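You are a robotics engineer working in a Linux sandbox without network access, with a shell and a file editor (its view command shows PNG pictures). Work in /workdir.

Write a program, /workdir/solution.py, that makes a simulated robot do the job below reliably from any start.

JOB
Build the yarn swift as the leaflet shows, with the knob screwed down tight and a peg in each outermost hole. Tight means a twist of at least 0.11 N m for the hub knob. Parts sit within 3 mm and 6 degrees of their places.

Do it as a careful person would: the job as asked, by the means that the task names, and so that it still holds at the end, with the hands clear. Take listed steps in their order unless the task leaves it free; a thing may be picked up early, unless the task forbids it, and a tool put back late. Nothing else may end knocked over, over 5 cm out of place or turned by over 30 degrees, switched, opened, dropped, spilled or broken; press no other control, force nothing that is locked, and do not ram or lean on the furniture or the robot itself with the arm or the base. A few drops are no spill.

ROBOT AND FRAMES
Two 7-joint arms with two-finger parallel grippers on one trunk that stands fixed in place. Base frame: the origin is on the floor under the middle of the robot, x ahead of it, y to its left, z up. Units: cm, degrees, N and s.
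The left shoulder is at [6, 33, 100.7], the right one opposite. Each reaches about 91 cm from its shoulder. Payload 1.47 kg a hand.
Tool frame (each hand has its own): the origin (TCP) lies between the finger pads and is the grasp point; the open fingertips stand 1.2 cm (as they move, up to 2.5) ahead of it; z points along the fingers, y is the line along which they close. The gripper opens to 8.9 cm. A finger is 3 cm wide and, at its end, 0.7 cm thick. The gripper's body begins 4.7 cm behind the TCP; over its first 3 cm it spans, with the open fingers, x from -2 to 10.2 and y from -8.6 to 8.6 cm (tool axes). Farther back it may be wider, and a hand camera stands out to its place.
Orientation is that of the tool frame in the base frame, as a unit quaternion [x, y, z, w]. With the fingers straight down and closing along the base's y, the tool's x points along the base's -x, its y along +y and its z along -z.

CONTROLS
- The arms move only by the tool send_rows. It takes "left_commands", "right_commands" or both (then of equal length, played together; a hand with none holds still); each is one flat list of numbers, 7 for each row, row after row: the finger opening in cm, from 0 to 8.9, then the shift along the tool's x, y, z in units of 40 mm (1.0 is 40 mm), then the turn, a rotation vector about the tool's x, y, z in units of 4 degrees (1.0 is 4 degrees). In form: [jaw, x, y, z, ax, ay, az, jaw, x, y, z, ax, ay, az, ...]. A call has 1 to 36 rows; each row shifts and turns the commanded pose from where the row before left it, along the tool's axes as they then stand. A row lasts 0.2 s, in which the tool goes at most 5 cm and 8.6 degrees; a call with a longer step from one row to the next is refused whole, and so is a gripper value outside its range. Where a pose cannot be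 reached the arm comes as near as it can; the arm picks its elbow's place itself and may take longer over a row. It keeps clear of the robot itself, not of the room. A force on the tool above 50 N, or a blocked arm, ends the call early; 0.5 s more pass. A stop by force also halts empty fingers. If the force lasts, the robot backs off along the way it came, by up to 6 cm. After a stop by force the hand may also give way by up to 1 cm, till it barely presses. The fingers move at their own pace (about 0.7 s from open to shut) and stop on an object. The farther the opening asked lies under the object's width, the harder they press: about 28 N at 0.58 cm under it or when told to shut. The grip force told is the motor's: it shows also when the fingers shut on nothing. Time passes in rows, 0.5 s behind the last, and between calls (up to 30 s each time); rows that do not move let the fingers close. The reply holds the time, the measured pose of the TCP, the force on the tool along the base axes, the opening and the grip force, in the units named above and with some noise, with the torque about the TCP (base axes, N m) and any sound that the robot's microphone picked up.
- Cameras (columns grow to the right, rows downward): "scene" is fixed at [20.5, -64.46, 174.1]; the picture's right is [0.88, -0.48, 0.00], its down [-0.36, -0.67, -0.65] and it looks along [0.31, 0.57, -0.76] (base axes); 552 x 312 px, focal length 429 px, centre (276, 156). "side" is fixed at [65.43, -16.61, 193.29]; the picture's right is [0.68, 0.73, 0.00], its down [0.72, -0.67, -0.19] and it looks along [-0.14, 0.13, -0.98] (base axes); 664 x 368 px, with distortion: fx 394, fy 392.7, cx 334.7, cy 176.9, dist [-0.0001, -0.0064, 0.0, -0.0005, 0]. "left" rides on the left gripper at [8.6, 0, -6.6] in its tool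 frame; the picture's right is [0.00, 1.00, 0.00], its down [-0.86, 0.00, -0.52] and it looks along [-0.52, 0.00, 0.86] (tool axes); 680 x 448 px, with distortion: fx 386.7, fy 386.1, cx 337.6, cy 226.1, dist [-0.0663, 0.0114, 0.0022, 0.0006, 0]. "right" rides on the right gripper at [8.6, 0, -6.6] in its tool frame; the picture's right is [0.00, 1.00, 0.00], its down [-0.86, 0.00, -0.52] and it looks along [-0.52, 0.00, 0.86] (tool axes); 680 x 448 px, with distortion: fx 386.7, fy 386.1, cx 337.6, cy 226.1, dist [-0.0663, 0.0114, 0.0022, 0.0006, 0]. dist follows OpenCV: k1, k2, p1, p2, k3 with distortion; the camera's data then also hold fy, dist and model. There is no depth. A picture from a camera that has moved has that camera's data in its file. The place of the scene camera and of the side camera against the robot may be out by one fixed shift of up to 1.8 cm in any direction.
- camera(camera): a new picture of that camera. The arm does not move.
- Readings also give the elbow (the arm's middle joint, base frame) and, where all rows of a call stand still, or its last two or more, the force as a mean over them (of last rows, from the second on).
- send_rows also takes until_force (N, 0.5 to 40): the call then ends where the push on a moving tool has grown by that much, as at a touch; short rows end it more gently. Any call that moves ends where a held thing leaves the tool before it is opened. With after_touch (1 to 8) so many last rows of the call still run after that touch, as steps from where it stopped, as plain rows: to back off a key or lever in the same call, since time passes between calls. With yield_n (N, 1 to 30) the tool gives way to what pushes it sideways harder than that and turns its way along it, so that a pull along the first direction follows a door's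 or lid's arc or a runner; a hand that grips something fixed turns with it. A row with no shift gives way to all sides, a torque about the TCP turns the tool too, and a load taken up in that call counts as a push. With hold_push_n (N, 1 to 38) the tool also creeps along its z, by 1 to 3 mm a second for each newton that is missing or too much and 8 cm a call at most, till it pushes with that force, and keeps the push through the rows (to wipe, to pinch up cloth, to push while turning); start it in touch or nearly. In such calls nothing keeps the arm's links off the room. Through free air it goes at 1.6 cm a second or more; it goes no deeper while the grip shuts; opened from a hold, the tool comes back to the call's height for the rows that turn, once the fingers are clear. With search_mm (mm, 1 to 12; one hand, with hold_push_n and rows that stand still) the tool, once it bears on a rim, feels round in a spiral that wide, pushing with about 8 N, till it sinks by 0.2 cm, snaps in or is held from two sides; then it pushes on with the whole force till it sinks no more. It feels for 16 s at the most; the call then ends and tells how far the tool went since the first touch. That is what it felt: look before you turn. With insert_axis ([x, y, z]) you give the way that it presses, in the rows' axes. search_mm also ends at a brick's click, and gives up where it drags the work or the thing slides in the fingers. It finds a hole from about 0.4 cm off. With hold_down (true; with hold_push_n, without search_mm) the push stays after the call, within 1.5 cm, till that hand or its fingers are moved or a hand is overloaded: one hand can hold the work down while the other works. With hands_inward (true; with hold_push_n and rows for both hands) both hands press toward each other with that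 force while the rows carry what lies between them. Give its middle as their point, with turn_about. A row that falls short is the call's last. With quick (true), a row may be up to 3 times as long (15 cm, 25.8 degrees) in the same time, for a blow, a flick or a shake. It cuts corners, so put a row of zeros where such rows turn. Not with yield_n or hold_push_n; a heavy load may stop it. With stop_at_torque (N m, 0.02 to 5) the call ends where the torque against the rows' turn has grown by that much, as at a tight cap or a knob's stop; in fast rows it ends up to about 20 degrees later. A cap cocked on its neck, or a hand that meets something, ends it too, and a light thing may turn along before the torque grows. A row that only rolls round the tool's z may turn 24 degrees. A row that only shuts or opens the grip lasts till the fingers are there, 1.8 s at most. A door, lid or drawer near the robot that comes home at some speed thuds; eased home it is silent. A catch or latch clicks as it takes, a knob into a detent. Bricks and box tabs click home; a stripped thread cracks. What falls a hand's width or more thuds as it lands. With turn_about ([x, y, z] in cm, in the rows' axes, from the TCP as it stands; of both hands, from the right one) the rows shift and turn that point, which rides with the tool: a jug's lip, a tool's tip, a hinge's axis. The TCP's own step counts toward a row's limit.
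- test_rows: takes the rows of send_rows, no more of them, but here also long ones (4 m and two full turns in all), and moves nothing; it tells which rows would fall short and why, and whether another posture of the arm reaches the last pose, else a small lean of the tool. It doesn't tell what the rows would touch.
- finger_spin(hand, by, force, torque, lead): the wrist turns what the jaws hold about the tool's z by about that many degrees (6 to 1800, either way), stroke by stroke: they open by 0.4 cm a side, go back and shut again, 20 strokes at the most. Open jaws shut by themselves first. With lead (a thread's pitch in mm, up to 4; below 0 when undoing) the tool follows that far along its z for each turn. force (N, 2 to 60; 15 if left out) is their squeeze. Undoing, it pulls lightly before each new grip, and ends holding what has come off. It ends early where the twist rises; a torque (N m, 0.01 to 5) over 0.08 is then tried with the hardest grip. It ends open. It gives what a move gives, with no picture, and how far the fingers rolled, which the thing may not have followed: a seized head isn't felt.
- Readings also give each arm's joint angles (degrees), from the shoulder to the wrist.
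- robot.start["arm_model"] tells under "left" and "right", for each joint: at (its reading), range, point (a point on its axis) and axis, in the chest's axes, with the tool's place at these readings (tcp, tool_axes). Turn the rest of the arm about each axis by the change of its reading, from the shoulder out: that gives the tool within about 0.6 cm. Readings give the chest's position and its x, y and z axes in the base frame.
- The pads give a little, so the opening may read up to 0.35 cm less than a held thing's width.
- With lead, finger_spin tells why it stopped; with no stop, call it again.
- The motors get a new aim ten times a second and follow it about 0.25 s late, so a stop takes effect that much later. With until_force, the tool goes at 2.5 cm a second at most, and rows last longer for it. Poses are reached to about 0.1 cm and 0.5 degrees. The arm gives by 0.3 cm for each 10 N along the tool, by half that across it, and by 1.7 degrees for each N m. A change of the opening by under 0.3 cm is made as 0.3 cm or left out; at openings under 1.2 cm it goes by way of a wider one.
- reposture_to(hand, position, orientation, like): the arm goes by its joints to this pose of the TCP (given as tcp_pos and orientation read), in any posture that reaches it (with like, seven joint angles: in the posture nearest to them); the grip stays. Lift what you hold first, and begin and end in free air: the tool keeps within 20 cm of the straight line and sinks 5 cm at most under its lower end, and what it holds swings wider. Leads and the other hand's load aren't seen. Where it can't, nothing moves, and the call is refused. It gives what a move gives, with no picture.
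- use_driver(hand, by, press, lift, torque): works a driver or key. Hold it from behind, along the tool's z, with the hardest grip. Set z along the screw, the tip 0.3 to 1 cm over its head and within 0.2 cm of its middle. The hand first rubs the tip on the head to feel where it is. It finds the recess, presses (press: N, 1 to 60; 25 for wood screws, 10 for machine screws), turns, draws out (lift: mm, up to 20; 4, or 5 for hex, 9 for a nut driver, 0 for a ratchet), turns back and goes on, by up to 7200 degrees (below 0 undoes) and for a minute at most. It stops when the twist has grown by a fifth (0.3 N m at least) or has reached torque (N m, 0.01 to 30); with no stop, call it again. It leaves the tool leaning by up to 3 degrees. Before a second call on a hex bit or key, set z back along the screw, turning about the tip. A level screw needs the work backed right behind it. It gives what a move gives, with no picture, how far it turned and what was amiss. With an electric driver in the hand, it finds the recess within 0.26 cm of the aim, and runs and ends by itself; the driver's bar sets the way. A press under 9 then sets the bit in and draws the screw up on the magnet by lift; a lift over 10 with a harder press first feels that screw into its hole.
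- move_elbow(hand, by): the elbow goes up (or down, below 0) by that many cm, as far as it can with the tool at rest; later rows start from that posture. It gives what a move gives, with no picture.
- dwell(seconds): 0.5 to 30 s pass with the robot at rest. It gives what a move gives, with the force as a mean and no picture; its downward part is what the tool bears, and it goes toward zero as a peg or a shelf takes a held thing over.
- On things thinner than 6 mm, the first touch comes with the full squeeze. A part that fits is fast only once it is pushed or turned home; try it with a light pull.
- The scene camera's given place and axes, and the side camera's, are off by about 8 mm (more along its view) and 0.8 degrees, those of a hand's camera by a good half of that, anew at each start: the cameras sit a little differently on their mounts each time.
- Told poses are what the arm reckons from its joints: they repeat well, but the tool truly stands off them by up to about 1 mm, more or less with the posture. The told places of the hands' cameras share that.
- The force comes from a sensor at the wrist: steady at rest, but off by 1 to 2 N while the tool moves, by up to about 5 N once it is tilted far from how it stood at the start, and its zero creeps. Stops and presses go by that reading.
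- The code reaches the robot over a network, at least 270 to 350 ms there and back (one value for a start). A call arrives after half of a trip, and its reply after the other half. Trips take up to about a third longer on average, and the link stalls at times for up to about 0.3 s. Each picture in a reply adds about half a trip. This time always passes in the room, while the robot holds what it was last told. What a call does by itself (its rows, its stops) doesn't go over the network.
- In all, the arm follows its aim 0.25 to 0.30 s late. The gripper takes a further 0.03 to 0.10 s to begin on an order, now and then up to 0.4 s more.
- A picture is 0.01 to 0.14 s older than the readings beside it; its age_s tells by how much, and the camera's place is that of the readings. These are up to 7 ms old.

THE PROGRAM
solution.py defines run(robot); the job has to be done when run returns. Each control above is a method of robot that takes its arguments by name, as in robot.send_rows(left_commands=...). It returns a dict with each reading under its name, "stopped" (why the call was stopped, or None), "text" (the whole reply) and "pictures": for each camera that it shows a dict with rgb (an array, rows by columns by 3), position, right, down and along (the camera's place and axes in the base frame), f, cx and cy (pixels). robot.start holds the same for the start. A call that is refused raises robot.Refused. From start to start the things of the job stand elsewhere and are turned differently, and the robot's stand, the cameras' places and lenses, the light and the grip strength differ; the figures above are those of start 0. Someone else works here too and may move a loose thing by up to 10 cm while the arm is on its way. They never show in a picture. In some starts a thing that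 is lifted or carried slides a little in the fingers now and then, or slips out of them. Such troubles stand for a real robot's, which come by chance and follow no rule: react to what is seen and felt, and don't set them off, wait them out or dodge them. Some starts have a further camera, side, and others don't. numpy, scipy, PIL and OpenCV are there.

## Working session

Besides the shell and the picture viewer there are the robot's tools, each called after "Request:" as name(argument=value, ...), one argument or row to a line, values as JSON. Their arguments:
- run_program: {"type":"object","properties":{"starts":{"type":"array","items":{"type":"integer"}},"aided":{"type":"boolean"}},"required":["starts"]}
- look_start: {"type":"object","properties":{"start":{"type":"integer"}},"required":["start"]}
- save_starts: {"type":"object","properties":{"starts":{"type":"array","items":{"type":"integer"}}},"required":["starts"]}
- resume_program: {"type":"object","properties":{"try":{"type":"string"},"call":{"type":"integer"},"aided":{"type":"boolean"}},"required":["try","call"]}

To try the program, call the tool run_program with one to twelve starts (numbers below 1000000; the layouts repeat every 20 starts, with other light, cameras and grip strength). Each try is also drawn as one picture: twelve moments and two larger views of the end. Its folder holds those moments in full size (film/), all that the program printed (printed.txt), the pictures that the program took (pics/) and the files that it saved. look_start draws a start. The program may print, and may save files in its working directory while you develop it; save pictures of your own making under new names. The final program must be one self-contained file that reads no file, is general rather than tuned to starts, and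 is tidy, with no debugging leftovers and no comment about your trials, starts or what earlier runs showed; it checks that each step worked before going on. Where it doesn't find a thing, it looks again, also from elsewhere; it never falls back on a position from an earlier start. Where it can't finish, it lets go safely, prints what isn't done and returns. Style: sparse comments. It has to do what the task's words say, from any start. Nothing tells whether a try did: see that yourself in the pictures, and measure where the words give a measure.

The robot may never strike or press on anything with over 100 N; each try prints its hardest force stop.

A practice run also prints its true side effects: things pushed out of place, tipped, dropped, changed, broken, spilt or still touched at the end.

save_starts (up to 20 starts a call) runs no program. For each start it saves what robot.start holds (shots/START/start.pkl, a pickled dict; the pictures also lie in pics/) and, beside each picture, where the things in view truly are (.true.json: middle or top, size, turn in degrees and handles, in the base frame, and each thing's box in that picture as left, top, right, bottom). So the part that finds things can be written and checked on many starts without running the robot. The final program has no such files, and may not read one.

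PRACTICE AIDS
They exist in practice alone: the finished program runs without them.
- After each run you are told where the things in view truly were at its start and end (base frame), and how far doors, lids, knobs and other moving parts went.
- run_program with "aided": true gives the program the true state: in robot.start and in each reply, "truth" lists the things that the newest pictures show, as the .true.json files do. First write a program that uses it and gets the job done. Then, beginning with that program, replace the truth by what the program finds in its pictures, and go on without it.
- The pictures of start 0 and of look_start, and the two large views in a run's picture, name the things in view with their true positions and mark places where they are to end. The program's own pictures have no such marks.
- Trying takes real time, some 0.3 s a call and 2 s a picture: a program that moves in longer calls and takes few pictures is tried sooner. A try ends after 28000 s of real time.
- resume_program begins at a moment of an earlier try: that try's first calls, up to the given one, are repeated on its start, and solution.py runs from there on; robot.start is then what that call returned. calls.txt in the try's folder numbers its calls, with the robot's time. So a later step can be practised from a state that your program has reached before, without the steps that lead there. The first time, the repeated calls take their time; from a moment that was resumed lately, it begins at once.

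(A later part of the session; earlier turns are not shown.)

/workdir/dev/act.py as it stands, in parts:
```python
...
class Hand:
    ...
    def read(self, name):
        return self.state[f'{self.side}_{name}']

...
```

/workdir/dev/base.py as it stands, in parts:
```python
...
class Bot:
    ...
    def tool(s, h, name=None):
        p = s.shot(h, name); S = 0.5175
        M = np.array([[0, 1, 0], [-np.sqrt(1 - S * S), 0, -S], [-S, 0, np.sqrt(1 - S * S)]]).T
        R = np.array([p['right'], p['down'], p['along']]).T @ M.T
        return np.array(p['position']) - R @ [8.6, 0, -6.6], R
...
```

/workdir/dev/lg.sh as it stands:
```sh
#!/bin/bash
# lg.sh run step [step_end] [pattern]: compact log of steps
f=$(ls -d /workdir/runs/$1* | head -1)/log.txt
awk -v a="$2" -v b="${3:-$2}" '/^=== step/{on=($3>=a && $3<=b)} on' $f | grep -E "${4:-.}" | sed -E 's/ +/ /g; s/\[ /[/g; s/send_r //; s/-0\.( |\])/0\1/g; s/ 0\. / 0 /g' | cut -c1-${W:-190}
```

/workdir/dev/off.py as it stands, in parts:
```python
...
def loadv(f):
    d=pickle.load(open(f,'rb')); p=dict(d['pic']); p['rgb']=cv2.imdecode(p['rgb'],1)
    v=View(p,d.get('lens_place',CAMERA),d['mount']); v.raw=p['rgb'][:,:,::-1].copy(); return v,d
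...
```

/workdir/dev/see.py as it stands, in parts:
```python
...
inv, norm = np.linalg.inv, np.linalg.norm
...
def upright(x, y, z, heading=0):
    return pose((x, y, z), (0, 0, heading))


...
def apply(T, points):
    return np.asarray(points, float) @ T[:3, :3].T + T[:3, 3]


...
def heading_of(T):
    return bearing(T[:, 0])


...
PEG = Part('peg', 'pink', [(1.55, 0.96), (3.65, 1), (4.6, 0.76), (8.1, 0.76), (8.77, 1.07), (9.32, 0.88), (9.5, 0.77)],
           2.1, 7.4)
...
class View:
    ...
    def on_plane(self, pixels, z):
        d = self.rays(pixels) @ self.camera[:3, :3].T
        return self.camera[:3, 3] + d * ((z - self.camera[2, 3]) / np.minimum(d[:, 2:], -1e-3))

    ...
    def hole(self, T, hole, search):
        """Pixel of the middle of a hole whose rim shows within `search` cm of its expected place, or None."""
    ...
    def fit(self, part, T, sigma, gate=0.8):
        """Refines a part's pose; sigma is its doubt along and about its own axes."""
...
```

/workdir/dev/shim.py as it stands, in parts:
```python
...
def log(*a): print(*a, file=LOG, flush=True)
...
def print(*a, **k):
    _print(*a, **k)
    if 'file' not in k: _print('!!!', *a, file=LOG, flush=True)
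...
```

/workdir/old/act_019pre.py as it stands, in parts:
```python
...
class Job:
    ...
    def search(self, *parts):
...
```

```bash
cd /workdir && ls runs/029_start36 | head -30; W=230 dev/lg.sh 029_start36 9 9 | head -150
```

```text
calls.txt
film
film.png
log.txt
pics
printed.txt
solution.py
state_0.pkl
state_1.pkl
state_2.pkl
state_3.pkl
state_4.pkl
state_5.pkl
state_6.pkl
state_7.pkl
state_8.pkl
state_9.pkl
v_0008.pkl
v_0010.pkl
v_0013.pkl
v_0015.pkl
v_0018.pkl
v_0020.pkl
v_0023.pkl
v_0025.pkl
v_0028.pkl
v_0030.pkl
v_0033.pkl
v_0035.pkl
v_0038.pkl
=== step 9 put in peg 4 at call 386
 SWING -90
 #387 1004s r n=16 [38.17, -66.09, 107.41] F [0.6, -0.2, -0.3] open 8.83 j [63, -57, -66, 98, -52, 105, 14] 
 #388 1009s l n=20 [30.58, -0.67, 86.54] F [-0.5, 0.2, 0.2] open 4.19 j [-4, -3, 57, 137, 3, 45, 54] 
 #389 1013s l n=16 [30.62, -0.65, 83.47] F [-0.8, 0.3, 0.1] open 4.19 j [-3, 4, 57, 138, -6, 39, 61] 
 #390 1019s l n=23 [40.59, 10.34, 83.69] F [-1.1, 0.3, -0.1] open 4.19 j [-5, 2, 38, 139, -2, 40, -53] 
 #391 1020s l n=4 [40.56, 10.32, 87.74] F [-0.4, 0.2, -0.3] open 4.19 j [-5, -4, 38, 137, 4, 47, -57] 
 #392 1024s l n=9 [40.44, 3.77, 111.25] F [-0.4, -0.2, -0.7] open 8.9 j [-1, -22, 24, 121, 39, 69, -73] 
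#393 look l in overview [40.47 3.71 111.19] hd -84.7 tilt 31.0
 see_hub foot [40.91 -0.39 75.25] hd 0.0 tilt 0.0 d [-0.02 -0.13 -0.03] [0. 0 0.] sc 173 su 0.55 h 0 true [40.9, -0.3] z 75.3 yaw -141.0 tilt 0
 see_hub foot [40.91 -0.39 75.25] hd 0.0 tilt 0.0 d [-0.09 0.01 -0.03] [0. 0 0.] sc 173 su 0.55 h 0 true [40.9, -0.3] z 75.3 yaw -141.0 tilt 0
 see_hub foot [19.6 19.4 75.28] hd 0.0 tilt 0.0 d [0. 0 0.] [0. 0 0.] sc 0 su 0.00 h 0 true [40.9, -0.3] z 75.3 yaw -141.0 tilt 0
 overview hub [40.91 -0.39 75.25] hd 0.0 tilt 0.0 cross -264.4 {1, 2, 3}
 #394 1029s l n=15 [38.17, 66.15, 107.26] F [-1.0, -0.1, -0.4] open 8.9 j [-42, -3, -4, 103, 0, 80, -26] 
 #395 1032s r n=13 [58.95, -21.81, 90.45] F [0.4, 0.1, -0.7] open 3.87 j [130, -59, -92, 102, -60, 82, 9] 
#396 look r in hover [58.93 -21.68 90.45] hd 39.9 tilt 0.3
 refit peg [58.87 -21.6 75.56] hd 0.0 tilt 0.0 d [0.05 0.18 0.09] [-0.01 -0.02 0 ] sc 207 su 0.77 h 0 true [58.8, -21.8] z 75.4 yaw 89.0 tilt 0
 refit peg [58.78 -21.68 75.39] hd 0.0 tilt 0.0 d [-0.09 -0.09 0.01] [0.01 -0.03 0 ] sc 190 su 0.71 h 0 true [58.8, -21.8] z 75.4 yaw 89.0 tilt 0
 #397 1034s r n=2 [58.8, -21.78, 90.34] F [0.3, 0.0, -0.4] open 3.87 j [130, -59, -92, 102, -60, 82, 9] 
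#398 look r in hover [58.8 -21.7 90.35] hd 40.0 tilt 0.0
 refit peg [58.86 -21.63 75.53] hd 0.0 tilt 0.1 d [0.08 0.05 0.14] [-0.01 -0.02 0 ] sc 202 su 0.75 h 0 true [58.8, -21.8] z 75.4 yaw 89.0 tilt 0
 refit peg [58.78 -21.7 75.39] hd -0.0 tilt 0.0 d [-0.08 -0.07 0 ] [0. -0.03 0 ] sc 191 su 0.72 h 0 true [58.8, -21.8] z 75.4 yaw 89.0 tilt 0
 #399 1036s r n=2 [58.82, -21.85, 88.75] F [0.6, 0.2, -0.2] open 3.87 j [130, -60, -93, 103, -61, 81, 9] 
 #400 1040s r n=12 [58.82, -21.83, 85.29] F [0.9, 0.2, -0.3] open 3.87 j [130, -62, -96, 105, -64, 77, 10] 
 #401 1041s r n=1 [58.8, -21.8, 85.28] F [1.0, 0.3, -0.4] open 2.08 j [130, -62, -96, 105, -64, 77, 10] 
 #402 1043s r n=5 [58.84, -21.77, 88.28] F [0.3, -0.4, -0.8] open 2.08 j [130, -61, -93, 103, -62, 81, 10] 
#403 look r in pick [58.78 -21.68 88.26] hd 40.0 tilt 0.0
 HELD peg [0.06 0.09 5.06] tilt 0
 in_hand peg [58.83 -21.66 78.36] hd 40.0 tilt 0.4 d [0.05 -0.02 0 ] [-0.42 -0.07 0 ] sc 230 su 0.53 h 0 true [58.9, -21.7] z 78.4 yaw 89.0 tilt 0
 in_hand peg [58.84 -21.66 78.37] hd 40.0 tilt 0.5 d [-0.34 -0.02 0.02] [-0.47 -0.06 0 ] sc 228 su 0.53 h 0 true [58.9, -21.7] z 78.4 yaw 89.0 tilt 0
 in_hand peg [58.84 -21.66 78.37] hd 40.0 tilt 0.5 d [0.06 -0.02 -0.38] [-0.47 -0.02 0 ] sc 228 su 0.53 h 0 true [58.9, -21.7] z 78.4 yaw 89.0 tilt 0
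 in_hand peg [58.83 -21.67 78.36] hd 40.0 tilt 0.5 d [0.44 -0.02 0 ] [-0.48 -0.05 0 ] sc 227 su 0.53 h 0 true [58.9, -21.7] z 78.4 yaw 89.0 tilt 0
 in_hand peg [58.83 -21.67 78.36] hd 40.0 tilt 0.4 d [0.04 -0.02 0.4 ] [-0.41 -0.08 0 ] sc 229 su 0.53 h 0 true [58.9, -21.7] z 78.4 yaw 89.0 tilt 0
 in_hand peg [58.84 -21.66 78.34] hd 40.0 tilt 0.7 d [0.06 -0.02 -0.02] [-0.46 -0.37 0 ] sc 229 su 0.53 h 0 true [58.9, -21.7] z 78.4 yaw 89.0 tilt 0
 #404 1048s r n=18 [40.93, 11.82, 94.23] F [0.3, 0.3, -1.2] open 2.05 j [175, -58, -92, 92, -57, 87, 77] 
!!! Trying to put in peg 4: the right hand fell short of its pose (out of reach)
 #405 1052s r n=17 [58.71, -22.02, 87.93] F [0.6, 0.2, -0.6] open 2.05 j [130, -71, -87, 103, -70, 89, 13] 
 #406 1055s r n=19 [58.74, -21.98, 86.7] F [0.9, -0.2, 0.0] open 2.05 j [129, -71, -88, 103, -71, 88, 13] STOP stopped in row 11 (right hand): FORCE; the co
 #407 1073s r n=6 [58.69, -21.95, 86.42] F [0.2, 0.6, 4.1] open 2.05 j [129, -69, -90, 104, -70, 85, 12] 
 #408 1074s r n=1 [58.68, -21.95, 86.41] F [0.7, 0.1, -0.3] open 3.87 j [129, -69, -90, 104, -70, 85, 12] 
 #409 1076s r n=5 [58.67, -21.89, 92.24] F [0.7, 0.0, -0.1] open 3.87 j [129, -65, -85, 100, -64, 90, 11] 
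 #410 1078s r n=6 [58.78, -21.82, 110.26] F [0.6, 0.1, -0.3] open 3.87 j [139, -52, -79, 74, -54, 109, 4] 
 #411 1083s repost r n=0 [38.0, -65.98, 107.3] F [1.0, 0.0, -0.3] open 3.87 j [-42, -4, -3, 104, 0, 80, -26] 
 #412 1088s l n=15 [40.54, 3.64, 111.26] F [-0.2, 0.4, -0.4] open 8.9 j [0, -22, 23, 121, 38, 68, -72] 
#413 look l in overview [40.49 3.58 111.22] hd -84.3 tilt 31.0
 see_hub foot [40.86 -0.38 75.26] hd 0.0 tilt 0.0 d [-0.06 0.01 -0.03] [0. 0 0.] sc 172 su 0.55 h 0 true [40.9, -0.3] z 75.3 yaw -141.0 tilt 0
 see_hub foot [40.86 -0.38 75.26] hd 0.0 tilt 0.0 d [0.06 0.02 -0.03] [0. 0 0.] sc 172 su 0.55 h 0 true [40.9, -0.3] z 75.3 yaw -141.0 tilt 0
 see_hub foot [19. 18.6 75.28] hd 0.0 tilt 0.0 d [0. 0 0.] [0. 0 0.] sc 0 su 0.00 h 0 true [40.9, -0.3] z 75.3 yaw -141.0 tilt 0
 overview hub [40.86 -0.38 75.26] hd 0.0 tilt 0.0 cross -264.9 {1, 2, 3}
 #414 1091s l n=2 [40.54, 3.62, 111.34] F [-0.2, 0.5, -0.3] open 8.9 j [0, -22, 23, 120, 38, 68, -72] 
#415 look l in overview [40.52 3.54 111.31] hd -84.8 tilt 31.0
 see_hub foot [40.87 -0.41 75.26] hd 0.0 tilt 0.0 d [0.02 -0.03 -0.02] [0. 0 0] sc 170 su 0.54 h 0 true [40.9, -0.3] z 75.3 yaw -141.0 tilt 0
 see_hub foot [40.87 -0.41 75.26] hd 0.0 tilt 0.0 d [0.07 -0.01 -0.02] [0. 0 0] sc 170 su 0.54 h 0 true [40.9, -0.3] z 75.3 yaw -141.0 tilt 0
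 see_hub foot [18.6 19. 75.28] hd 0.0 tilt 0.0 d [0. 0 0.] [0. 0 0.] sc 0 su 0.00 h 0 true [40.9, -0.3] z 75.3 yaw -141.0 tilt 0
 overview hub [40.87 -0.41 75.26] hd 0.0 tilt 0.0 cross -264.4 {1, 2, 3}
 #416 1095s l n=12 [50.9, 38.82, 111.24] F [-0.5, 0.7, 0.0] open 8.9 j [-33, -26, 20, 126, 18, 55, -21] 
#417 look l in survey [50.89 38.75 111.22] hd -0.6 tilt 25.9
 #418 1098s l n=7 [50.69, 14.86, 111.36] F [-0.3, 0.2, 0.0] open 8.9 j [-32, -28, 47, 119, 16, 56, 10] 
#419 look l in survey [50.72 14.78 111.3 ] hd -0.1 tilt 25.8
 #420 1102s l n=13 [37.74, 66.07, 107.21] F [-0.5, 0.0, -0.2] open 8.9 j [-48, -4, 2, 104, 0, 80, -26] 
 #421 1106s r n=17 [50.78, 2.72, 111.07] F [0.7, -0.5, -0.5] open 3.87 j [-63, -14, 100, 97, -2, 60, 40] 
#422 look r in survey [50.74 2.84 111.04] hd 0.3 tilt 25.9
 #423 1109s r n=6 [50.6, -17.39, 111.21] F [0.2, 0.2, -0.5] open 3.87 j [-24, -26, 38, 122, 12, 54, 11] 
#424 look r in survey [50.6 -17.31 111.25] hd -0.5 tilt 26.2
 #425 1114s r n=13 [38.05, -66.05, 107.4] F [0.5, -0.2, -0.5] open 3.87 j [-40, -4, -6, 104, -1, 80, -26] 
 #426 1117s l n=7 [55.64, 47.78, 111.29] F [-0.5, 0.3, -0.2] open 8.9 j [-34, -11, 12, 114, 14, 54, -26] 
#427 look l in survey [55.62 47.78 111.28] hd 0.3 tilt 25.9
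 #428 1120s l n=7 [55.49, 23.91, 111.13] F [-0.4, 0.4, 0.0] open 8.9 j [-29, -18, 36, 117, 8, 52, 4] 
#429 look l in survey [55.53 23.89 111.1 ] hd -0.2 tilt 25.8
 #430 1124s l n=12 [37.91, 66.04, 107.23] F [-0.4, 0.8, -0.5] open 8.9 j [-46, -4, 0, 104, 0, 80, -26] 
 #431 1129s r n=19 [55.92, 11.7, 111.53] F [0.9, -0.4, -0.5] open 3.87 j [17, 34, 52, 63, -50, 81, 63] 
#432 look r in survey [55.89 11.78 111.53] hd -0.2 tilt 26.3
 #433 1131s r n=6 [55.69, -8.28, 111.27] F [0.8, 0.4, -0.2] open 3.87 j [-32, -5, 60, 104, -9, 56, 33] 
#434 look r in survey [55.62 -8.18 111.25] hd -0.0 tilt 25.8
 #435 1137s r n=15 [38.08, -66.16, 107.26] F [0.8, 0.2, -0.1] open 3.87 j [-46, -3, 0, 103, 0, 80, -26] 
 #436 1140s l n=10 [44.6, 29.72, 111.13] F [-0.6, 0.9, 0.1] open 8.9 j [-28, -43, 25, 135, 22, 60, -13] 
#437 look l in survey [44.62 29.76 111.1 ] hd -0.4 tilt 26.0
 #438 1143s l n=7 [44.6, 5.79, 111.41] F [-0.2, 0.3, -0.3] open 8.9 j [-33, -39, 56, 117, 24, 62, 17] 
#439 look l in survey [44.64 5.78 111.39] hd 0.0 tilt 26.0
 #440 1148s l n=15 [37.93, 66.05, 107.25] F [-0.5, 0.3, -0.6] open 8.9 j [-48, -4, 1, 104, 0, 80, -26] 
 #441 1152s r n=15 [44.65, -6.19, 111.42] F [0.5, 0.2, -0.4] open 3.87 j [-31, -38, 55, 118, 23, 62, 17] 
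#442 look r in survey [44.62 -6.11 111.44] hd -0.2 tilt 26.3
 #443 1154s r n=6 [44.68, -26.3, 111.18] F [0.7, 0.6, -0.8] open 3.87 j [-26, -42, 27, 134, 22, 60, -8] 
#444 look r in survey [44.66 -26.17 111.2 ] hd -0.1 tilt 25.9
 #445 1159s r n=11 [37.97, -66.19, 107.23] F [0.7, 0.0, -0.4] open 3.87 j [-44, -3, -2, 103, 0, 80, -26] 
 #446 1162s l n=10 [56.58, 33.74, 111.23] F [-0.7, 0.6, -0.2] open 8.9 j [-30, -16, 26, 117, 11, 52, -9] 
#447 look l in survey [56.58 33.74 111.2 ] hd -0.1 tilt 25.8
 #448 1165s l n=7 [56.6, 9.92, 111.4] F [-0.5, 0.5, -0.5] open 8.9 j [-28, -5, 54, 104, -9, 56, 31] 
#449 look l in survey [56.61 9.93 111.4 ] hd -0.1 tilt 25.8
 #450 1170s l n=15 [37.9, 66.02, 107.12] F [-0.7, 0.4, -0.5] open 8.9 j [-46, -4, 0, 104, 0, 79, -26] 
 #451 1174s r n=16 [56.55, -2.12, 111.34] F [0.2, 0.4, -0.5] open 3.87 j [-22, 12, 65, 93, -31, 64, 50] 
#452 look r in survey [56.56 -2.05 111.34] hd 0.2 tilt 26.0
 #453 1177s r n=6 [56.54, -22.32, 111.33] F [0.6, 0.1, -0.2] open 3.87 j [-34, -17, 42, 115, 9, 52, 6] 
#454 look r in survey [56.53 -22.2 111.32] hd -0.1 tilt 26.1
board [51.61 10.84 75.28] hd 0.0 tilt 0.0
 foot []
 spacer []
 washer []
 arm with the notch up []
 arm with the notch down []
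 knob []
 peg []
!!! Trying to put in peg 4: the peg has not been found
 #455 1179s r n=1 [56.54, -22.26, 111.33] F [0.5, 0.2, -0.1] open 5.09 j [-34, -16, 42, 115, 9, 52, 6] 
 #456 1181s r n=3 [56.55, -22.28, 117.32] F [0.6, 0.1, -0.3] open 5.09 j [-34, -15, 41, 104, 7, 62, 7] 
 #457 1184s repost r n=0 [38.12, -65.9, 107.39] F [0.7, 0.2, -0.3] open 5.09 j [-52, -4, 6, 104, 0, 80, -26] 
 #458 1189s r n=16 [36.58, -1.13, 111.32] F [1.3, 0.3, -0.8] open 8.9 j [-27, -59, 54, 124, 39, 67, 10] 
#459 look r in overview [36.57 -1.02 111.32] hd 6.0 tilt 31.1
 see_hub foot [40.94 -0.26 75.28] hd -0.0 tilt 0.0 d [0.06 0.16 0 ] [0 0 0] sc 172 su 0.53 h 0 true [40.9, -0.3] z 75.3 yaw -141.0 tilt 0
 see_hub foot [40.94 -0.26 75.28] hd -0.0 tilt 0.0 d [-0.06 -0.06 0 ] [0 0 0] sc 172 su 0.53 h 0 true [40.9, -0.3] z 75.3 yaw -141.0 tilt 0
 see_hub foot [35.41 -0.51 75.28] hd -0.0 tilt 0.0 d [0.01 -0.11 0 ] [0. 0 0.] sc 11 su 0.03 h 0 true [40.9, -0.3] z 75.3 yaw -141.0 tilt 0
 overview hub [40.94 -0.26 75.28] hd 0.0 tilt 0.0 cross -264.9 {1, 2, 3}
 #460 1191s r n=2 [37.02, -0.68, 111.23] F [0.7, -0.1, -0.2] open 8.9 j [-29, -58, 55, 122, 39, 67, 11] 
#461 look r in overview [37.01 -0.59 111.21] hd 4.8 tilt 31.1
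 see_hub foot [40.96 -0.26 75.27] hd 0.0 tilt 0.0 d [0.02 -0.01 -0.01] [0. 0 0.] sc 173 su 0.53 h 0 true [40.9, -0.3] z 75.3 yaw -141.0 tilt 0
 see_hub foot [40.96 -0.26 75.27] hd 0.0 tilt 0.0 d [-0.04 -0.06 -0.01] [0. 0 0] sc 173 su 0.53 h 0 true [40.9, -0.3] z 75.3 yaw -141.0 tilt 0
 see_hub foot [35.57 -0.51 75.28] hd -0.0 tilt 0.0 d [0.17 -0.11 0 ] [0. 0 0] sc 12 su 0.04 h 0 true [40.9, -0.3] z 75.3 yaw -141.0 tilt 0
 overview hub [40.96 -0.26 75.27] hd 0.0 tilt 0.0 cross -264.9 {1, 2, 3}
 #462 1196s r n=16 [38.19, -66.0, 107.06] F [0.5, -0.1, -0.4] open 8.9 j [-50, -3, 4, 104, 0, 80, -26] 
 #463 1199s l n=7 [55.58, 47.89, 111.24] F [-0.9, 0.6, -1.2] open 8.9 j [-31, -11, 10, 114, 13, 54, -26] 
#464 look l in survey [55.61 47.85 111.22] hd 0.0 tilt 25.7
 #465 1202s l n=7 [55.57, 23.83, 111.41] F [0.0, 0.5, -0.5] open 8.9 j [-25, -17, 33, 117, 7, 52, 6] 
#466 look l in survey [55.57 23.83 111.36] hd 0.0 tilt 25.7
 #467 1207s l n=12 [38.06, 66.03, 107.13] F [-0.2, 0.5, -1.2] open 8.9 j [-43, -4, -3, 104, 0, 79, -26] 
 #468 1212s r n=19 [55.68, 11.69, 111.45] F [0.9, 0.4, -0.5] open 8.9 j [-95, -38, 118, 66, 19, 71, 33] 
#469 look r in survey [55.67 11.8 111.46] hd -0.2 tilt 26.1
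 #470 1215s r n=6 [55.51, -8.19, 111.27] F [0.7, 0.5, -0.8] open 8.9 j [-46, -11, 71, 105, -1, 55, 28] 
#471 look r in survey [55.5 -8.1 111.31] hd -0.1 tilt 26.0
 #472 1221s r n=15 [37.91, -66.15, 107.42] F [0.9, 0.0, -0.7] open 8.9 j [-52, -4, 5, 104, 0, 80, -26] 
 #473 1224s l n=10 [44.91, 29.84, 111.34] F [0.0, 1.0, -0.5] open 8.9 j [-26, -41, 22, 134, 19, 60, -11] 
#474 look l in survey [44.95 29.81 111.31] hd 0.2 tilt 25.7
 #475 1227s l n=7 [44.63, 5.92, 111.25] F [-0.4, 0.4, -0.5] open 8.9 j [-30, -36, 55, 118, 20, 61, 20] 
#476 look l in survey [44.65 5.88 111.22] hd 0.1 tilt 26.0
 #477 1231s l n=15 [38.15, 66.07, 107.19] F [-0.4, -0.2, -0.8] open 8.9 j [-45, -4, -1, 104, 0, 80, -26] 
 #478 1235s r n=15 [44.71, -6.17, 111.27] F [0.6, 0.0, -0.2] open 8.9 j [-36, -41, 56, 117, 28, 64, 14] 
#479 look r in survey [44.7 -6.12 111.3 ] hd -0.2 tilt 25.8
 #480 1238s r n=6 [44.67, -26.33, 111.27] F [0.5, 0.2, -0.4] open 8.9 j [-31, -44, 30, 133, 26, 61, -11] 
#481 look r in survey [44.65 -26.19 111.28] hd 0.2 tilt 26.0
 #482 1243s r n=11 [38.07, -65.99, 107.21] F [1.0, 0.2, -0.4] open 8.9 j [-50, -4, 4, 104, 1, 80, -26] 
 #483 1246s l n=10 [56.73, 33.9, 111.42] F [-0.5, 0.3, -0.5] open 8.9 j [-28, -15, 23, 117, 9, 52, -7] 
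#484 look l in survey [56.75 33.86 111.39] hd 0.4 tilt 25.9
 #485 1249s l n=7 [56.48, 9.94, 111.36] F [-0.4, 0.5, -0.4] open 8.9 j [-20, -4, 48, 105, -10, 55, 32] 
#486 look l in survey [56.49 9.87 111.33] hd -0.1 tilt 26.0
 #487 1254s l n=15 [38.1, 66.13, 107.04] F [-0.2, 0.1, -0.9] open 8.9 j [-42, -4, -4, 104, 0, 79, -26] 
 #488 1258s r n=16 [56.57, -2.29, 111.17] F [0.6, -0.1, -0.1] open 8.9 j [-25, 14, 70, 93, -34, 65, 52] 
#489 look r in survey [56.57 -2.26 111.13] hd 0.2 tilt 25.7
 #490 1260s r n=6 [56.7, -22.2, 111.29] F [0.6, 0.2, -0.2] open 8.9 j [-39, -18, 47, 114, 11, 53, 4] 
#491 look r in survey [56.67 -22.11 111.32] hd 0.0 tilt 25.9
 #492 1265s r n=12 [37.98, -66.16, 107.11] F [1.2, 0.4, -0.5] open 8.9 j [-53, -4, 7, 104, 1, 80, -27] 
 #493 1268s l n=8 [50.55, 38.78, 111.27] F [-0.2, 0.6, -0.5] open 8.9 j [-27, -26, 14, 126, 14, 55, -18] 
```

```bash
cd /workdir && cat > dev/joints.py <<'E'
import sys,re,glob
for d in sorted(glob.glob('/workdir/runs/%s*'%sys.argv[1])):
    try: L=open(d+'/log.txt').read().splitlines()
    except FileNotFoundError: continue
    for h in 'lr':
        out=[];step=0;per={}
        for l in L:
            if l.startswith('=== step'): step=int(l.split()[2])
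            m=re.match(r'\s+#(\d+) \d+s (\w+) (\w) n=(\d+) \[(.*?)\].* j \[(.*?)\]',l)
            if m and m.group(3)==h:
                j=[int(x) for x in m.group(6).split(',')]
                per.setdefault(step,[]).append(j)
        print(d.split('/')[-1],h,' '.join('%d:(%d,%d,%d)'%(s,max((j[0] for j in J),key=abs),max((j[2] for j in J),key=abs),max((j[4] for j in J),key=abs)) for s,J in per.items()))
E
python dev/joints.py 029; python dev/joints.py 018
```

```text
029_start24 l 0:(-44,60,25) 1:(-14,47,-36) 2:(-55,9,1) 3:(-37,50,33) 4:(-41,51,20) 5:(-18,-27,-2) 8:(-16,30,-16) 9:(-21,32,20)
029_start24 r 0:(-49,-68,17) 2:(96,-77,30) 3:(47,-73,-30) 4:(72,-75,-30) 5:(85,-44,36) 6:(50,-15,4) 7:(61,-18,22) 8:(53,-62,20) 9:(57,-54,12)
029_start32 l 0:(61,97,-58) 1:(-130,153,-45) 3:(-70,131,-54) 4:(-68,129,-67) 5:(-108,123,-64)
029_start32 r 0:(89,67,-37) 1:(-94,126,45) 2:(-26,42,-24) 3:(-34,-12,-1) 5:(44,33,-16) 6:(24,12,25) 7:(32,17,30) 8:(47,-17,-22) 9:(46,-19,29)
029_start33 l 0:(-50,101,-57) 1:(-129,107,-34) 3:(-104,140,-40) 4:(-91,132,-59) 5:(-110,121,-62) 8:(-102,130,-71) 9:(-104,128,-76)
029_start33 r 0:(87,-67,-34) 1:(24,16,-6) 2:(25,15,-5) 3:(-23,-22,-2) 5:(33,29,-18) 6:(31,-8,20) 7:(46,-8,11) 8:(58,-49,6) 9:(76,-62,-36)
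029_start34 l 0:(68,65,-33) 1:(-55,8,1) 2:(-75,110,-50) 3:(-137,162,-36) 4:(-128,155,-64) 5:(-117,116,-54) 7:(-92,149,-57) 8:(-119,163,35) 9:(-125,110,-41)
029_start34 r 0:(-80,112,19) 1:(71,-12,7) 2:(26,-66,-9) 5:(75,-20,10) 6:(42,11,20) 7:(2,-45,-4) 9:(77,-32,-11)
029_start35 l 0:(-64,107,-58) 1:(-130,106,-33) 3:(-85,136,-42) 4:(-81,132,-61) 5:(-114,117,-57)
029_start35 r 0:(-55,68,18) 1:(53,-21,16) 2:(50,-23,8) 3:(3,-46,-4) 5:(61,-23,12) 6:(45,-22,14) 7:(61,-27,23) 8:(74,-38,-30) 9:(95,-57,25)
029_start36 l 0:(-56,107,-67) 1:(-124,110,-44) 3:(-95,120,-60) 4:(-18,30,27) 5:(-27,-18,-2) 9:(-53,64,41)
029_start36 r 0:(100,67,-49) 1:(33,13,-4) 2:(32,12,-4) 3:(28,49,-36) 5:(37,20,-7) 6:(30,12,12) 7:(42,4,-2) 8:(77,-38,-35) 9:(175,118,-71)
029_start37 l 0:(37,79,-55) 1:(-130,106,-32) 3:(-108,130,29) 4:(-123,144,-21) 5:(-137,107,-24)
029_start37 r 0:(-107,130,57) 1:(-48,56,-32) 2:(-59,68,-36) 3:(-118,115,-52) 5:(-31,95,-79) 6:(46,-11,-10) 7:(39,-16,-11) 8:(57,-21,-9) 9:(-42,-25,14)
029_start38 l 0:(-43,68,31) 1:(-55,9,1) 3:(-48,48,23) 4:(-23,29,24) 5:(-26,-20,-2) 8:(36,28,-21) 9:(-27,39,23)
029_start38 r 0:(85,67,-18) 1:(87,-47,22) 2:(99,-79,-34) 3:(105,-74,-31) 5:(175,-112,-73) 6:(169,-93,-68) 7:(142,-92,-68) 8:(78,-51,-71) 9:(175,-110,-60)
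029_start39 l 0:(69,94,-48) 1:(-133,105,-26) 3:(-117,136,34) 4:(-106,140,-33) 5:(-26,64,-39) 6:(-37,19,37) 9:(-38,57,37)
029_start39 r 0:(82,67,-22) 1:(58,-34,22) 2:(66,-39,11) 3:(18,-60,-7) 6:(58,-25,-24) 7:(69,-26,-27) 8:(74,-47,20) 9:(77,-60,-26)
018_start10 l 0:(61,82,-47) 1:(-137,150,-32) 3:(-58,91,-37) 4:(-81,91,-52) 5:(-126,108,-38)
018_start10 r 0:(80,67,-32) 1:(31,-37,-28) 2:(-24,38,-26) 3:(-42,-4,0) 5:(53,36,-22) 6:(36,10,-3) 7:(40,12,5) 8:(42,-14,7) 9:(45,-44,10)
018_start11 l 0:(68,59,33) 1:(28,32,-14) 2:(36,36,-29) 3:(-35,41,22) 4:(-36,70,37) 5:(-37,-9,-1)
018_start11 r 0:(49,-72,17) 5:(65,-33,11) 6:(31,28,-4) 7:(54,35,-22) 8:(37,28,-17) 9:(39,-46,12)
018_start12 l 0:(46,71,-44) 1:(-139,151,-36) 3:(-47,81,-41) 4:(-62,86,-53) 5:(-126,109,-38)
018_start12 r 0:(87,67,-33) 1:(49,-58,-14) 2:(48,-34,11) 3:(29,-68,-11) 5:(80,-46,26) 6:(56,-37,13) 7:(60,-34,20) 8:(73,-42,16) 9:(74,-72,-38)
018_start13 l 0:(-48,99,-59) 1:(-127,107,-36) 3:(-100,123,32) 4:(-93,96,-47) 5:(-126,109,-40)
018_start13 r 0:(92,67,-28) 1:(27,12,-5) 2:(31,-12,-3) 3:(-17,-28,-2) 5:(33,25,-15) 6:(28,10,4) 7:(44,10,3) 8:(34,-14,2) 9:(59,-73,-16)
018_start14 l 0:(110,-83,-35) 1:(-53,6,1) 2:(-73,108,-50) 3:(-136,140,-35) 4:(-137,111,-41) 5:(-134,107,-28)
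018_start14 r 0:(55,-73,-24) 1:(75,-16,11) 2:(36,-72,-15) 5:(87,-42,26) 6:(37,18,-4) 7:(43,30,-16) 8:(40,23,-7) 9:(50,-40,-23)
018_start15 l 0:(-43,82,-56) 1:(-130,106,-31) 3:(-82,87,-36) 4:(-70,83,-49) 5:(-130,108,-34)
018_start15 r 0:(95,67,-32) 1:(54,-21,17) 2:(54,-27,10) 3:(7,-50,-5) 5:(57,-17,8) 6:(25,18,-8) 7:(25,19,-5) 8:(42,26,-18) 9:(27,-32,-6)
018_start16 l 0:(-44,62,-26) 1:(-77,30,2) 3:(-75,113,-23) 4:(-98,96,-53) 5:(-128,108,-37)
018_start16 r 0:(59,67,-50) 1:(55,-31,-11) 2:(60,-27,7) 3:(13,-56,-6) 5:(61,19,12) 6:(27,20,-6) 7:(27,23,-6) 8:(46,29,-21) 9:(28,30,-8)
018_start17 l 0:(-43,92,-66) 1:(-125,110,-43) 3:(-93,111,-44) 4:(-112,147,-64)
018_start17 r 0:(-104,129,56) 1:(-46,57,-30) 2:(-62,70,-35) 3:(-117,116,-53) 4:(-120,155,-53)
018_start18 l 0:(39,62,28) 1:(-46,1,0) 3:(-27,49,18) 4:(-35,32,9) 5:(24,38,-26) 6:(-26,-19,-1)
018_start18 r 0:(110,-149,50) 1:(176,-124,-59) 2:(175,-108,-76) 3:(59,-68,-46) 6:(111,-76,19) 7:(107,-60,30) 8:(104,-74,27) 9:(103,-67,-50)
```

```bash
cd /workdir && grep -E "^=== | r n=" runs/029_start36/log.txt | awk '/=== step 5/{on=1} /=== step 9/{on=0} on' | sed -E 's/ +/ /g; s/F \[[^]]*\]//; s/STOP.*//' | cut -c1-120
```

```text
=== step 5 screw down the knob at call 285
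 #287 673s send_r r n=18 [60.74, -8.29, 86.84]  open 4.8 j [17, 31, 10, 92, -6, 58, -22] 
 #289 677s send_r r n=7 [60.76, -8.17, 83.5]  open 4.8 j [17, 34, 9, 93, -7, 54, -21] 
 #291 679s send_r r n=2 [60.66, -8.23, 81.87]  open 4.8 j [16, 35, 10, 94, -6, 52, -22] 
 #292 682s send_r r n=12 [60.69, -8.2, 78.34]  open 4.8 j [17, 38, 9, 95, -7, 48, -22] 
 #293 684s send_r r n=1 [60.7, -8.19, 78.39]  open 2.94 j [17, 38, 9, 95, -7, 48, -22] 
 #294 686s send_r r n=5 [60.73, -8.18, 81.45]  open 2.94 j [16, 35, 10, 94, -7, 51, -22] 
 #296 690s send_r r n=13 [40.94, -0.57, 88.58]  open 2.94 j [23, 7, 20, 123, -3, 50, -25] 
 #298 692s send_r r n=2 [40.89, -0.44, 87.41]  open 2.94 j [23, 8, 20, 124, -4, 48, -24] 
 #300 695s send_r r n=9 [40.94, -0.42, 86.17]  open 2.94 j [23, 10, 20, 124, -5, 47, -23] 
 #301 747s finger r n=0 [40.97, -0.31, 85.97]  open 4.42 j [37, 10, 6, 123, -2, 47, 154] {'fingers rolled': 900.0, 'stro
 #302 750s send_r r n=12 [40.85, -0.36, 91.75]  open 4.42 j [33, 4, 10, 120, -1, 55, 89] 
 #304 752s send_r r n=2 [40.93, -0.28, 89.5]  open 4.42 j [33, 7, 10, 121, -2, 52, 90] 
 #305 756s send_r r n=14 [40.95, -0.32, 85.4]  open 4.42 j [33, 11, 10, 124, -3, 46, 90] 
 #306 818s finger r n=0 [41.0, -0.35, 85.3]  open 4.48 j [31, 11, 12, 124, -2, 45, 90] {'fingers rolled': 900.0, 'stroke
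 #307 820s send_r r n=5 [40.98, -0.39, 91.3]  open 4.48 j [31, 5, 12, 120, 0, 55, 88] 
 #308 821s send_r r n=2 [40.96, -0.24, 91.76]  open 4.48 j [31, 5, 12, 120, -1, 56, 89] 
 #310 823s send_r r n=2 [40.97, -0.35, 89.48]  open 4.48 j [31, 7, 12, 122, -2, 52, 89] 
 #311 827s send_r r n=14 [41.02, -0.37, 85.46]  open 4.48 j [32, 10, 12, 124, -3, 46, 90] 
 #312 863s finger r n=0 [40.93, -0.28, 85.29]  open 4.45 j [26, 11, 18, 124, -5, 46, 30] {'fingers rolled': 353.0, 'stro
 #313 865s send_r r n=5 [41.0, -0.26, 91.34]  open 4.45 j [25, 6, 18, 120, -2, 56, 28] 
 #314 866s send_r r n=2 [41.01, -0.41, 91.71]  open 4.45 j [25, 5, 18, 120, -2, 55, 29] 
=== step 6 put in peg 1 at call 315
 #316 869s send_r r n=7 [38.16, -3.09, 111.47]  open 8.9 j [30, -31, 10, 133, 10, 47, -10] 
 #318 872s send_r r n=7 [50.92, -13.75, 90.28]  open 3.87 j [19, 8, 4, 118, -1, 54, -1] 
 #320 874s send_r r n=2 [50.82, -13.77, 90.31]  open 3.87 j [19, 8, 4, 119, -1, 54, -1] 
 #322 876s send_r r n=2 [50.77, -13.77, 88.79]  open 3.87 j [19, 9, 4, 120, -1, 52, -1] 
 #323 880s send_r r n=12 [50.74, -13.74, 85.24]  open 3.87 j [19, 12, 4, 122, -1, 46, -1] 
 #324 881s send_r r n=1 [50.74, -13.75, 85.26]  open 2.08 j [19, 12, 4, 122, -1, 46, -1] 
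 #325 883s send_r r n=5 [50.75, -13.79, 88.29]  open 2.08 j [19, 9, 4, 121, 0, 50, -2] 
 #327 886s send_r r n=7 [51.78, -11.54, 94.16]  open 2.08 j [19, 8, 6, 111, 0, 61, -19] 
 #329 888s send_r r n=2 [51.82, -11.39, 92.93]  open 2.08 j [19, 10, 6, 112, 0, 60, -19] 
 #331 896s send_r r n=28 [51.81, -11.4, 90.73]  open 2.08 j [19, 11, 6, 113, -1, 56, -19] 
 #333 898s send_r r n=1 [51.81, -11.4, 90.75]  open 3.33 j [19, 11, 6, 113, -1, 56, -19] 
 #334 900s send_r r n=5 [51.8, -11.4, 95.72]  open 3.33 j [19, 8, 7, 109, 0, 64, -20] 
 #335 902s send_r r n=6 [37.99, -3.15, 111.22]  open 8.9 j [28, -32, 12, 134, 12, 47, -11] 
=== step 7 put in peg 2 at call 336
 #337 905s send_r r n=10 [58.85, -13.76, 89.56]  open 3.84 j [16, 22, 4, 101, -1, 58, 1] 
 #339 908s send_r r n=6 [58.86, -13.85, 90.26]  open 3.84 j [16, 21, 4, 100, -2, 59, 1] 
 #341 910s send_r r n=2 [58.92, -13.7, 88.85]  open 3.84 j [16, 22, 4, 101, -2, 57, 1] 
 #342 913s send_r r n=12 [58.9, -13.68, 85.17]  open 3.84 j [16, 25, 4, 104, -2, 52, 1] 
 #343 915s send_r r n=1 [58.91, -13.67, 85.22]  open 2.05 j [16, 25, 4, 104, -2, 52, 1] 
 #344 917s send_r r n=5 [58.9, -13.76, 88.18]  open 2.05 j [16, 23, 4, 102, -2, 56, 1] 
 #346 921s send_r r n=13 [52.14, 10.37, 94.13]  open 2.05 j [42, 33, 2, 76, 0, 70, 90] 
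 #348 923s send_r r n=2 [52.11, 10.41, 92.97]  open 2.05 j [42, 33, 2, 78, 0, 68, 90] 
 #350 925s send_r r n=2 [52.03, 10.47, 93.02]  open 2.05 j [42, 34, 2, 76, -1, 69, 90] 
 #352 927s send_r r n=2 [52.14, 10.46, 92.9]  open 2.05 j [42, 34, 2, 77, 0, 69, 90] 
 #354 935s send_r r n=28 [52.1, 10.45, 90.69]  open 2.05 j [42, 34, 2, 79, 0, 66, 90] 
 #356 937s send_r r n=1 [52.11, 10.46, 90.71]  open 3.26 j [42, 34, 2, 79, 0, 66, 90] 
 #357 939s send_r r n=5 [52.15, 10.5, 95.67]  open 3.26 j [42, 33, 2, 73, 0, 73, 90] 
 #358 943s send_r r n=13 [38.07, -3.11, 111.24]  open 8.83 j [42, -31, 1, 134, 2, 46, -2] 
=== step 8 put in peg 3 at call 359
 #360 948s send_r r n=15 [33.57, 7.22, 86.68]  open 4.19 j [54, 11, 2, 121, 0, 48, -78] 
 #361 952s send_r r n=16 [33.6, 7.31, 83.56]  open 4.19 j [57, 14, -2, 123, 1, 43, -79] 
 #362 955s send_r r n=12 [41.14, 10.13, 83.71]  open 4.19 j [58, 25, -8, 106, 4, 49, -41] 
 #363 957s send_r r n=4 [41.09, 10.18, 87.67]  open 4.19 j [58, 22, -8, 104, 3, 55, -41] 
 #364 961s send_r r n=15 [36.89, -0.58, 111.27]  open 8.9 j [64, -21, -5, 122, -31, 64, 68] 
 #366 964s send_r r n=10 [50.8, -21.75, 90.44]  open 3.87 j [51, 4, -38, 124, 3, 53, 42] 
 #368 966s send_r r n=2 [50.77, -21.66, 90.21]  open 3.87 j [51, 4, -37, 125, 3, 52, 42] 
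 #370 968s send_r r n=2 [50.86, -21.64, 88.86]  open 3.87 j [51, 5, -37, 126, 4, 50, 41] 
 #371 972s send_r r n=12 [50.87, -21.6, 85.24]  open 3.87 j [50, 10, -36, 128, 8, 45, 38] 
 #372 973s send_r r n=1 [50.86, -21.6, 85.24]  open 2.08 j [49, 10, -36, 128, 8, 45, 38] 
 #373 975s send_r r n=5 [50.89, -21.62, 88.29]  open 2.08 j [50, 6, -36, 126, 5, 49, 40] 
 #375 980s send_r r n=20 [40.57, 15.12, 94.14]  open 2.08 j [68, 25, -18, 89, 9, 67, 47] 
 #377 983s send_r r n=2 [40.35, 15.25, 92.93]  open 2.08 j [68, 26, -18, 90, 9, 65, 47] 
 #379 985s send_r r n=2 [40.27, 15.22, 92.98]  open 2.08 j [68, 26, -18, 90, 9, 65, 47] 
 #381 992s send_r r n=29 [40.22, 15.23, 90.63]  open 2.08 j [68, 27, -17, 92, 10, 62, 47] 
 #383 995s send_r r n=1 [40.23, 15.22, 90.67]  open 3.33 j [68, 26, -17, 93, 10, 61, 47] 
 #384 997s send_r r n=5 [40.19, 15.24, 95.7]  open 3.33 j [68, 24, -17, 88, 9, 68, 48] 
 #385 999s send_r r n=6 [36.95, -0.45, 111.33]  open 8.83 j [77, -22, -15, 122, -35, 66, 70] 
```

```bash
cd /workdir && cat dev/vs.py dev/off.py; python dev/vs.py 029_start36 2 1.0 398 403 374 345
```

```text
"""vs.py run cols scale n n n ... : sheet of logged views"""
import sys,os; sys.path.insert(0,'/workdir/dev')
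from off import *
run=glob.glob('/workdir/runs/'+sys.argv[1]+'*')[0]; cols=int(sys.argv[2]); sc=float(sys.argv[3]); ims=[]
if os.path.exists('/workdir/v/a.jpg'): os.remove('/workdir/v/a.jpg')
for n in sys.argv[4:]:
    v,d=loadv(f'{run}/v_{int(n):04d}.pkl'); im=cv2.resize(v.raw,None,fx=sc,fy=sc,interpolation=cv2.INTER_AREA if sc<1 else cv2.INTER_CUBIC)
    cv2.putText(im,n+' '+d['where'],(3,14),0,.5,(0,0,255),1); ims.append(im)
sheet(ims,cols)
import sys,pickle,glob,json,time; sys.path.insert(0,'/workdir/dev')
from see import *
np.set_printoptions(precision=2,suppress=True,linewidth=170)
def mount(x): return inv(CAMERA)@pose(CAMERA[:3,3]+x[:3],Rotation.from_rotvec(x[3:],degrees=True).as_matrix()@CAMERA[:3,:3])
M2={'left':mount(np.array([0,.037,-.189, -.16,-.151,.289])),'right':mount(np.array([.192,.249,0, .077,0,.156]))}
def load(f,M=None):
    d=pickle.load(open(glob.glob(f)[0],'rb')); h=list(d['pictures'])[0]
    return View(d['pictures'][h],CAMERA,M[h] if M else np.eye(4)),d
def draw(v,fits,scale=.75):
    im=np.ascontiguousarray((v.image*[70,105,90]*1.1).clip(0,255).astype(np.uint8)[:,:,::-1])
    for part,T in fits:
        g=np.stack(np.meshgrid(np.arange(680.),np.arange(448.)),-1).reshape(-1,2)[::3]
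        e=part.gap(inv(T)@v.camera,v.rays(g))*v.f
        for q in g[abs(e)<.6].astype(int): im[q[1],q[0]]=(0,0,255)
        for x,h,r in part.holes:
            for q in v.project(apply(T,[x,0,h]+r*ring(np.arange(0,360,20)))): cv2.circle(im,tuple(q.round().astype(int)),0,(255,255,0),-1)
    return cv2.resize(im,None,fx=scale,fy=scale,interpolation=cv2.INTER_AREA) if scale!=1 else im
def sheet(ims,cols=3,out='/workdir/v/a.jpg'):
    while len(ims)%cols: ims.append(ims[0]*0)
    cv2.imwrite(out,np.vstack([np.hstack(ims[i:i+cols]) for i in range(0,len(ims),cols)]),[1,92])
def loadv(f):
    d=pickle.load(open(f,'rb')); p=dict(d['pic']); p['rgb']=cv2.imdecode(p['rgb'],1)
    v=View(p,d.get('lens_place',CAMERA),d['mount']); v.raw=p['rgb'][:,:,::-1].copy(); return v,d
PARTS={p.name:p for p in (FOOT,SPACER,WASHER,LOWER,UPPER,KNOB,PEG)}
```

View /workdir/v/a.jpg

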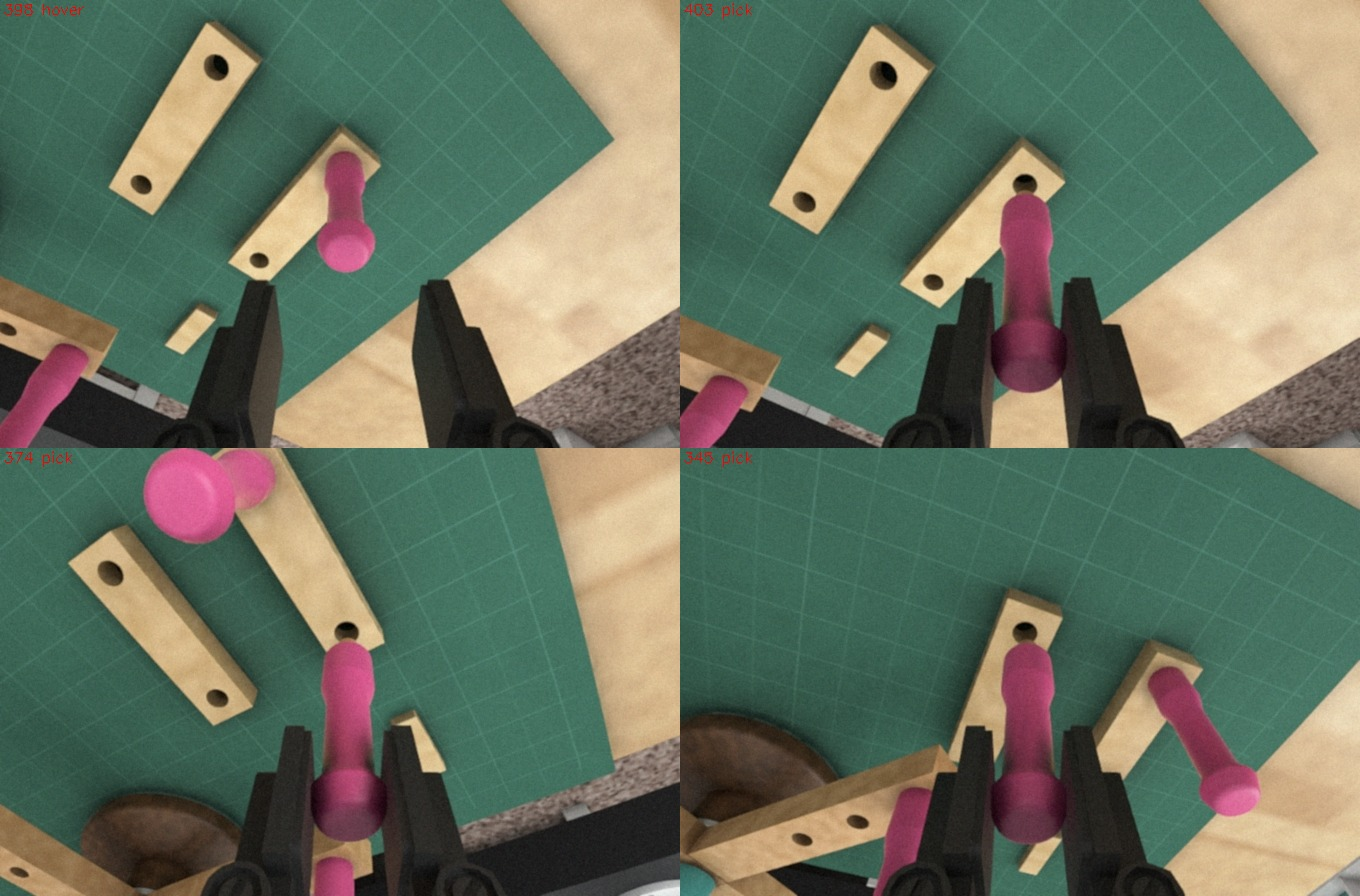

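```bash
cd /workdir && cat > /tmp/rk.py <<'E'
import sys; sys.path.insert(0,'/workdir/dev')
from off import *
import re
rows=[]
for run in sorted(glob.glob('/workdir/runs/029_*')):
    L=open(run+'/log.txt').read().splitlines()
    for i,l in enumerate(L):
        m=re.match(r'#(\d+) look . in pick',l)
        if m and 'HELD peg' in L[i+1]:
            v,d=loadv(f'{run}/v_{int(m.group(1)):04d}.pkl')
            src=[x for x in L[:i] if 'refit peg' in x][-1]
            p=[float(x) for x in re.search(r'\[(.*?)\]',src).group(1).split()]
            T=v.fit(PEG,v.tool@d['held'],(0.3,0.3,0.04,3,0.3,0.3),0.5).pose
            place=upright(*p,heading_of(T))
            px=v.hole(place,(0,1.5,0.5),0.5)
            if px is None: print(run[-7:],m.group(1),'none'); continue
            h=v.on_plane([px],p[2]+1.5)[0]
            a=apply(inv(place),h); b=apply(inv(place),T[:3,3])
            rows.append(np.r_[a[:2],b[:2]]); print(run[-7:],m.group(1),'hole-src',a,'peg-src',b)
r=np.array(rows); print(r.mean(0),r.std(0),(r[:,:2]-r[:,2:]).mean(0),(r[:,:2]-r[:,2:]).std(0))
E
python /tmp/rk.py
```

```text
start24 219 hole-src [ 0.13 -0.09  1.5 ] peg-src [ 0.06 -0.03  3.03]
start24 248 hole-src [ 0.17 -0.03  1.5 ] peg-src [0.1 0.  3. ]
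start24 281 hole-src [-0.01 -0.02  1.5 ] peg-src [-0.01  0.02  2.99]
start24 308 hole-src [ 0.13 -0.    1.5 ] peg-src [0.04 0.06 2.98]
start32 257 hole-src [ 0.02 -0.03  1.5 ] peg-src [0.04 0.06 3.02]
start32 286 hole-src [ 0.01 -0.01  1.5 ] peg-src [ 0.01 -0.01  2.93]
start32 313 hole-src [ 0.12 -0.06  1.5 ] peg-src [0.07 0.06 2.98]
start32 340 hole-src [0.11 0.05 1.5 ] peg-src [0.12 0.04 3.04]
start33 171 hole-src [-0.04  0.    1.5 ] peg-src [0.02 0.03 2.97]
start33 196 hole-src [-0.03  0.    1.5 ] peg-src [ 0.02 -0.05  3.02]
start33 225 hole-src [0.1  0.02 1.5 ] peg-src [0.02 0.05 2.98]
start33 256 hole-src [ 0.11 -0.04  1.5 ] peg-src [0.14 0.02 3.  ]
start34 212 hole-src [-0.04  0.01  1.5 ] peg-src [-0.04 -0.01  3.05]
start34 232 hole-src [-0.03 -0.02  1.5 ] peg-src [ 0.04 -0.08  2.96]
start34 255 hole-src [-0.02 -0.    1.5 ] peg-src [-0.   -0.08  3.01]
start34 283 hole-src [0.04 0.01 1.5 ] peg-src [0.05 0.01 3.03]
start35 187 hole-src [0.14 0.01 1.5 ] peg-src [0.1  0.04 2.96]
start35 212 hole-src [0.05 0.   1.5 ] peg-src [-0.02 -0.05  2.95]
start35 239 hole-src [ 0.12 -0.08  1.5 ] peg-src [ 0.06 -0.08  2.96]
start35 270 hole-src [0.09 0.01 1.5 ] peg-src [ 0.07 -0.04  2.95]
start36 326 none
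start36 345 hole-src [-0.03  0.03  1.5 ] peg-src [-0.   -0.09  2.99]
start36 374 hole-src [ 0.12 -0.02  1.5 ] peg-src [ 0.06 -0.02  3.01]
start36 403 hole-src [ 0.08 -0.02  1.5 ] peg-src [ 0.06 -0.    2.97]
start37 185 hole-src [-0.03 -0.04  1.5 ] peg-src [-0.03 -0.01  3.04]
start37 210 hole-src [-0.07 -0.04  1.5 ] peg-src [-0.06 -0.06  2.99]
start37 231 hole-src [0.02 0.   1.5 ] peg-src [0.04 0.07 2.96]
start37 258 hole-src [ 0.01 -0.01  1.5 ] peg-src [0.07 0.02 3.03]
start38 220 hole-src [-0.04 -0.01  1.5 ] peg-src [0.01 0.04 2.98]
start38 239 hole-src [-0.08  0.01  1.5 ] peg-src [ 0.01 -0.    3.04]
start38 263 hole-src [-0.02 -0.01  1.5 ] peg-src [0.01 0.02 3.07]
start38 291 hole-src [ 0.13 -0.04  1.5 ] peg-src [0.04 0.06 2.88]
start38 321 hole-src [0.04 0.05 1.5 ] peg-src [ 0.05 -0.05  2.95]
start39 190 hole-src [ 0.06 -0.05  1.5 ] peg-src [ 0.03 -0.08  3.01]
start39 211 hole-src [-0.06 -0.02  1.5 ] peg-src [-0.02  0.07  2.94]
start39 236 hole-src [-0.08  0.03  1.5 ] peg-src [0.   0.01 2.96]
start39 269 hole-src [ 0.08 -0.05  1.5 ] peg-src [ 0.06 -0.07  2.94]
[ 0.04 -0.01  0.03 -0.  ] [0.07 0.03 0.04 0.05] [ 0.   -0.01] [0.05 0.06]
```

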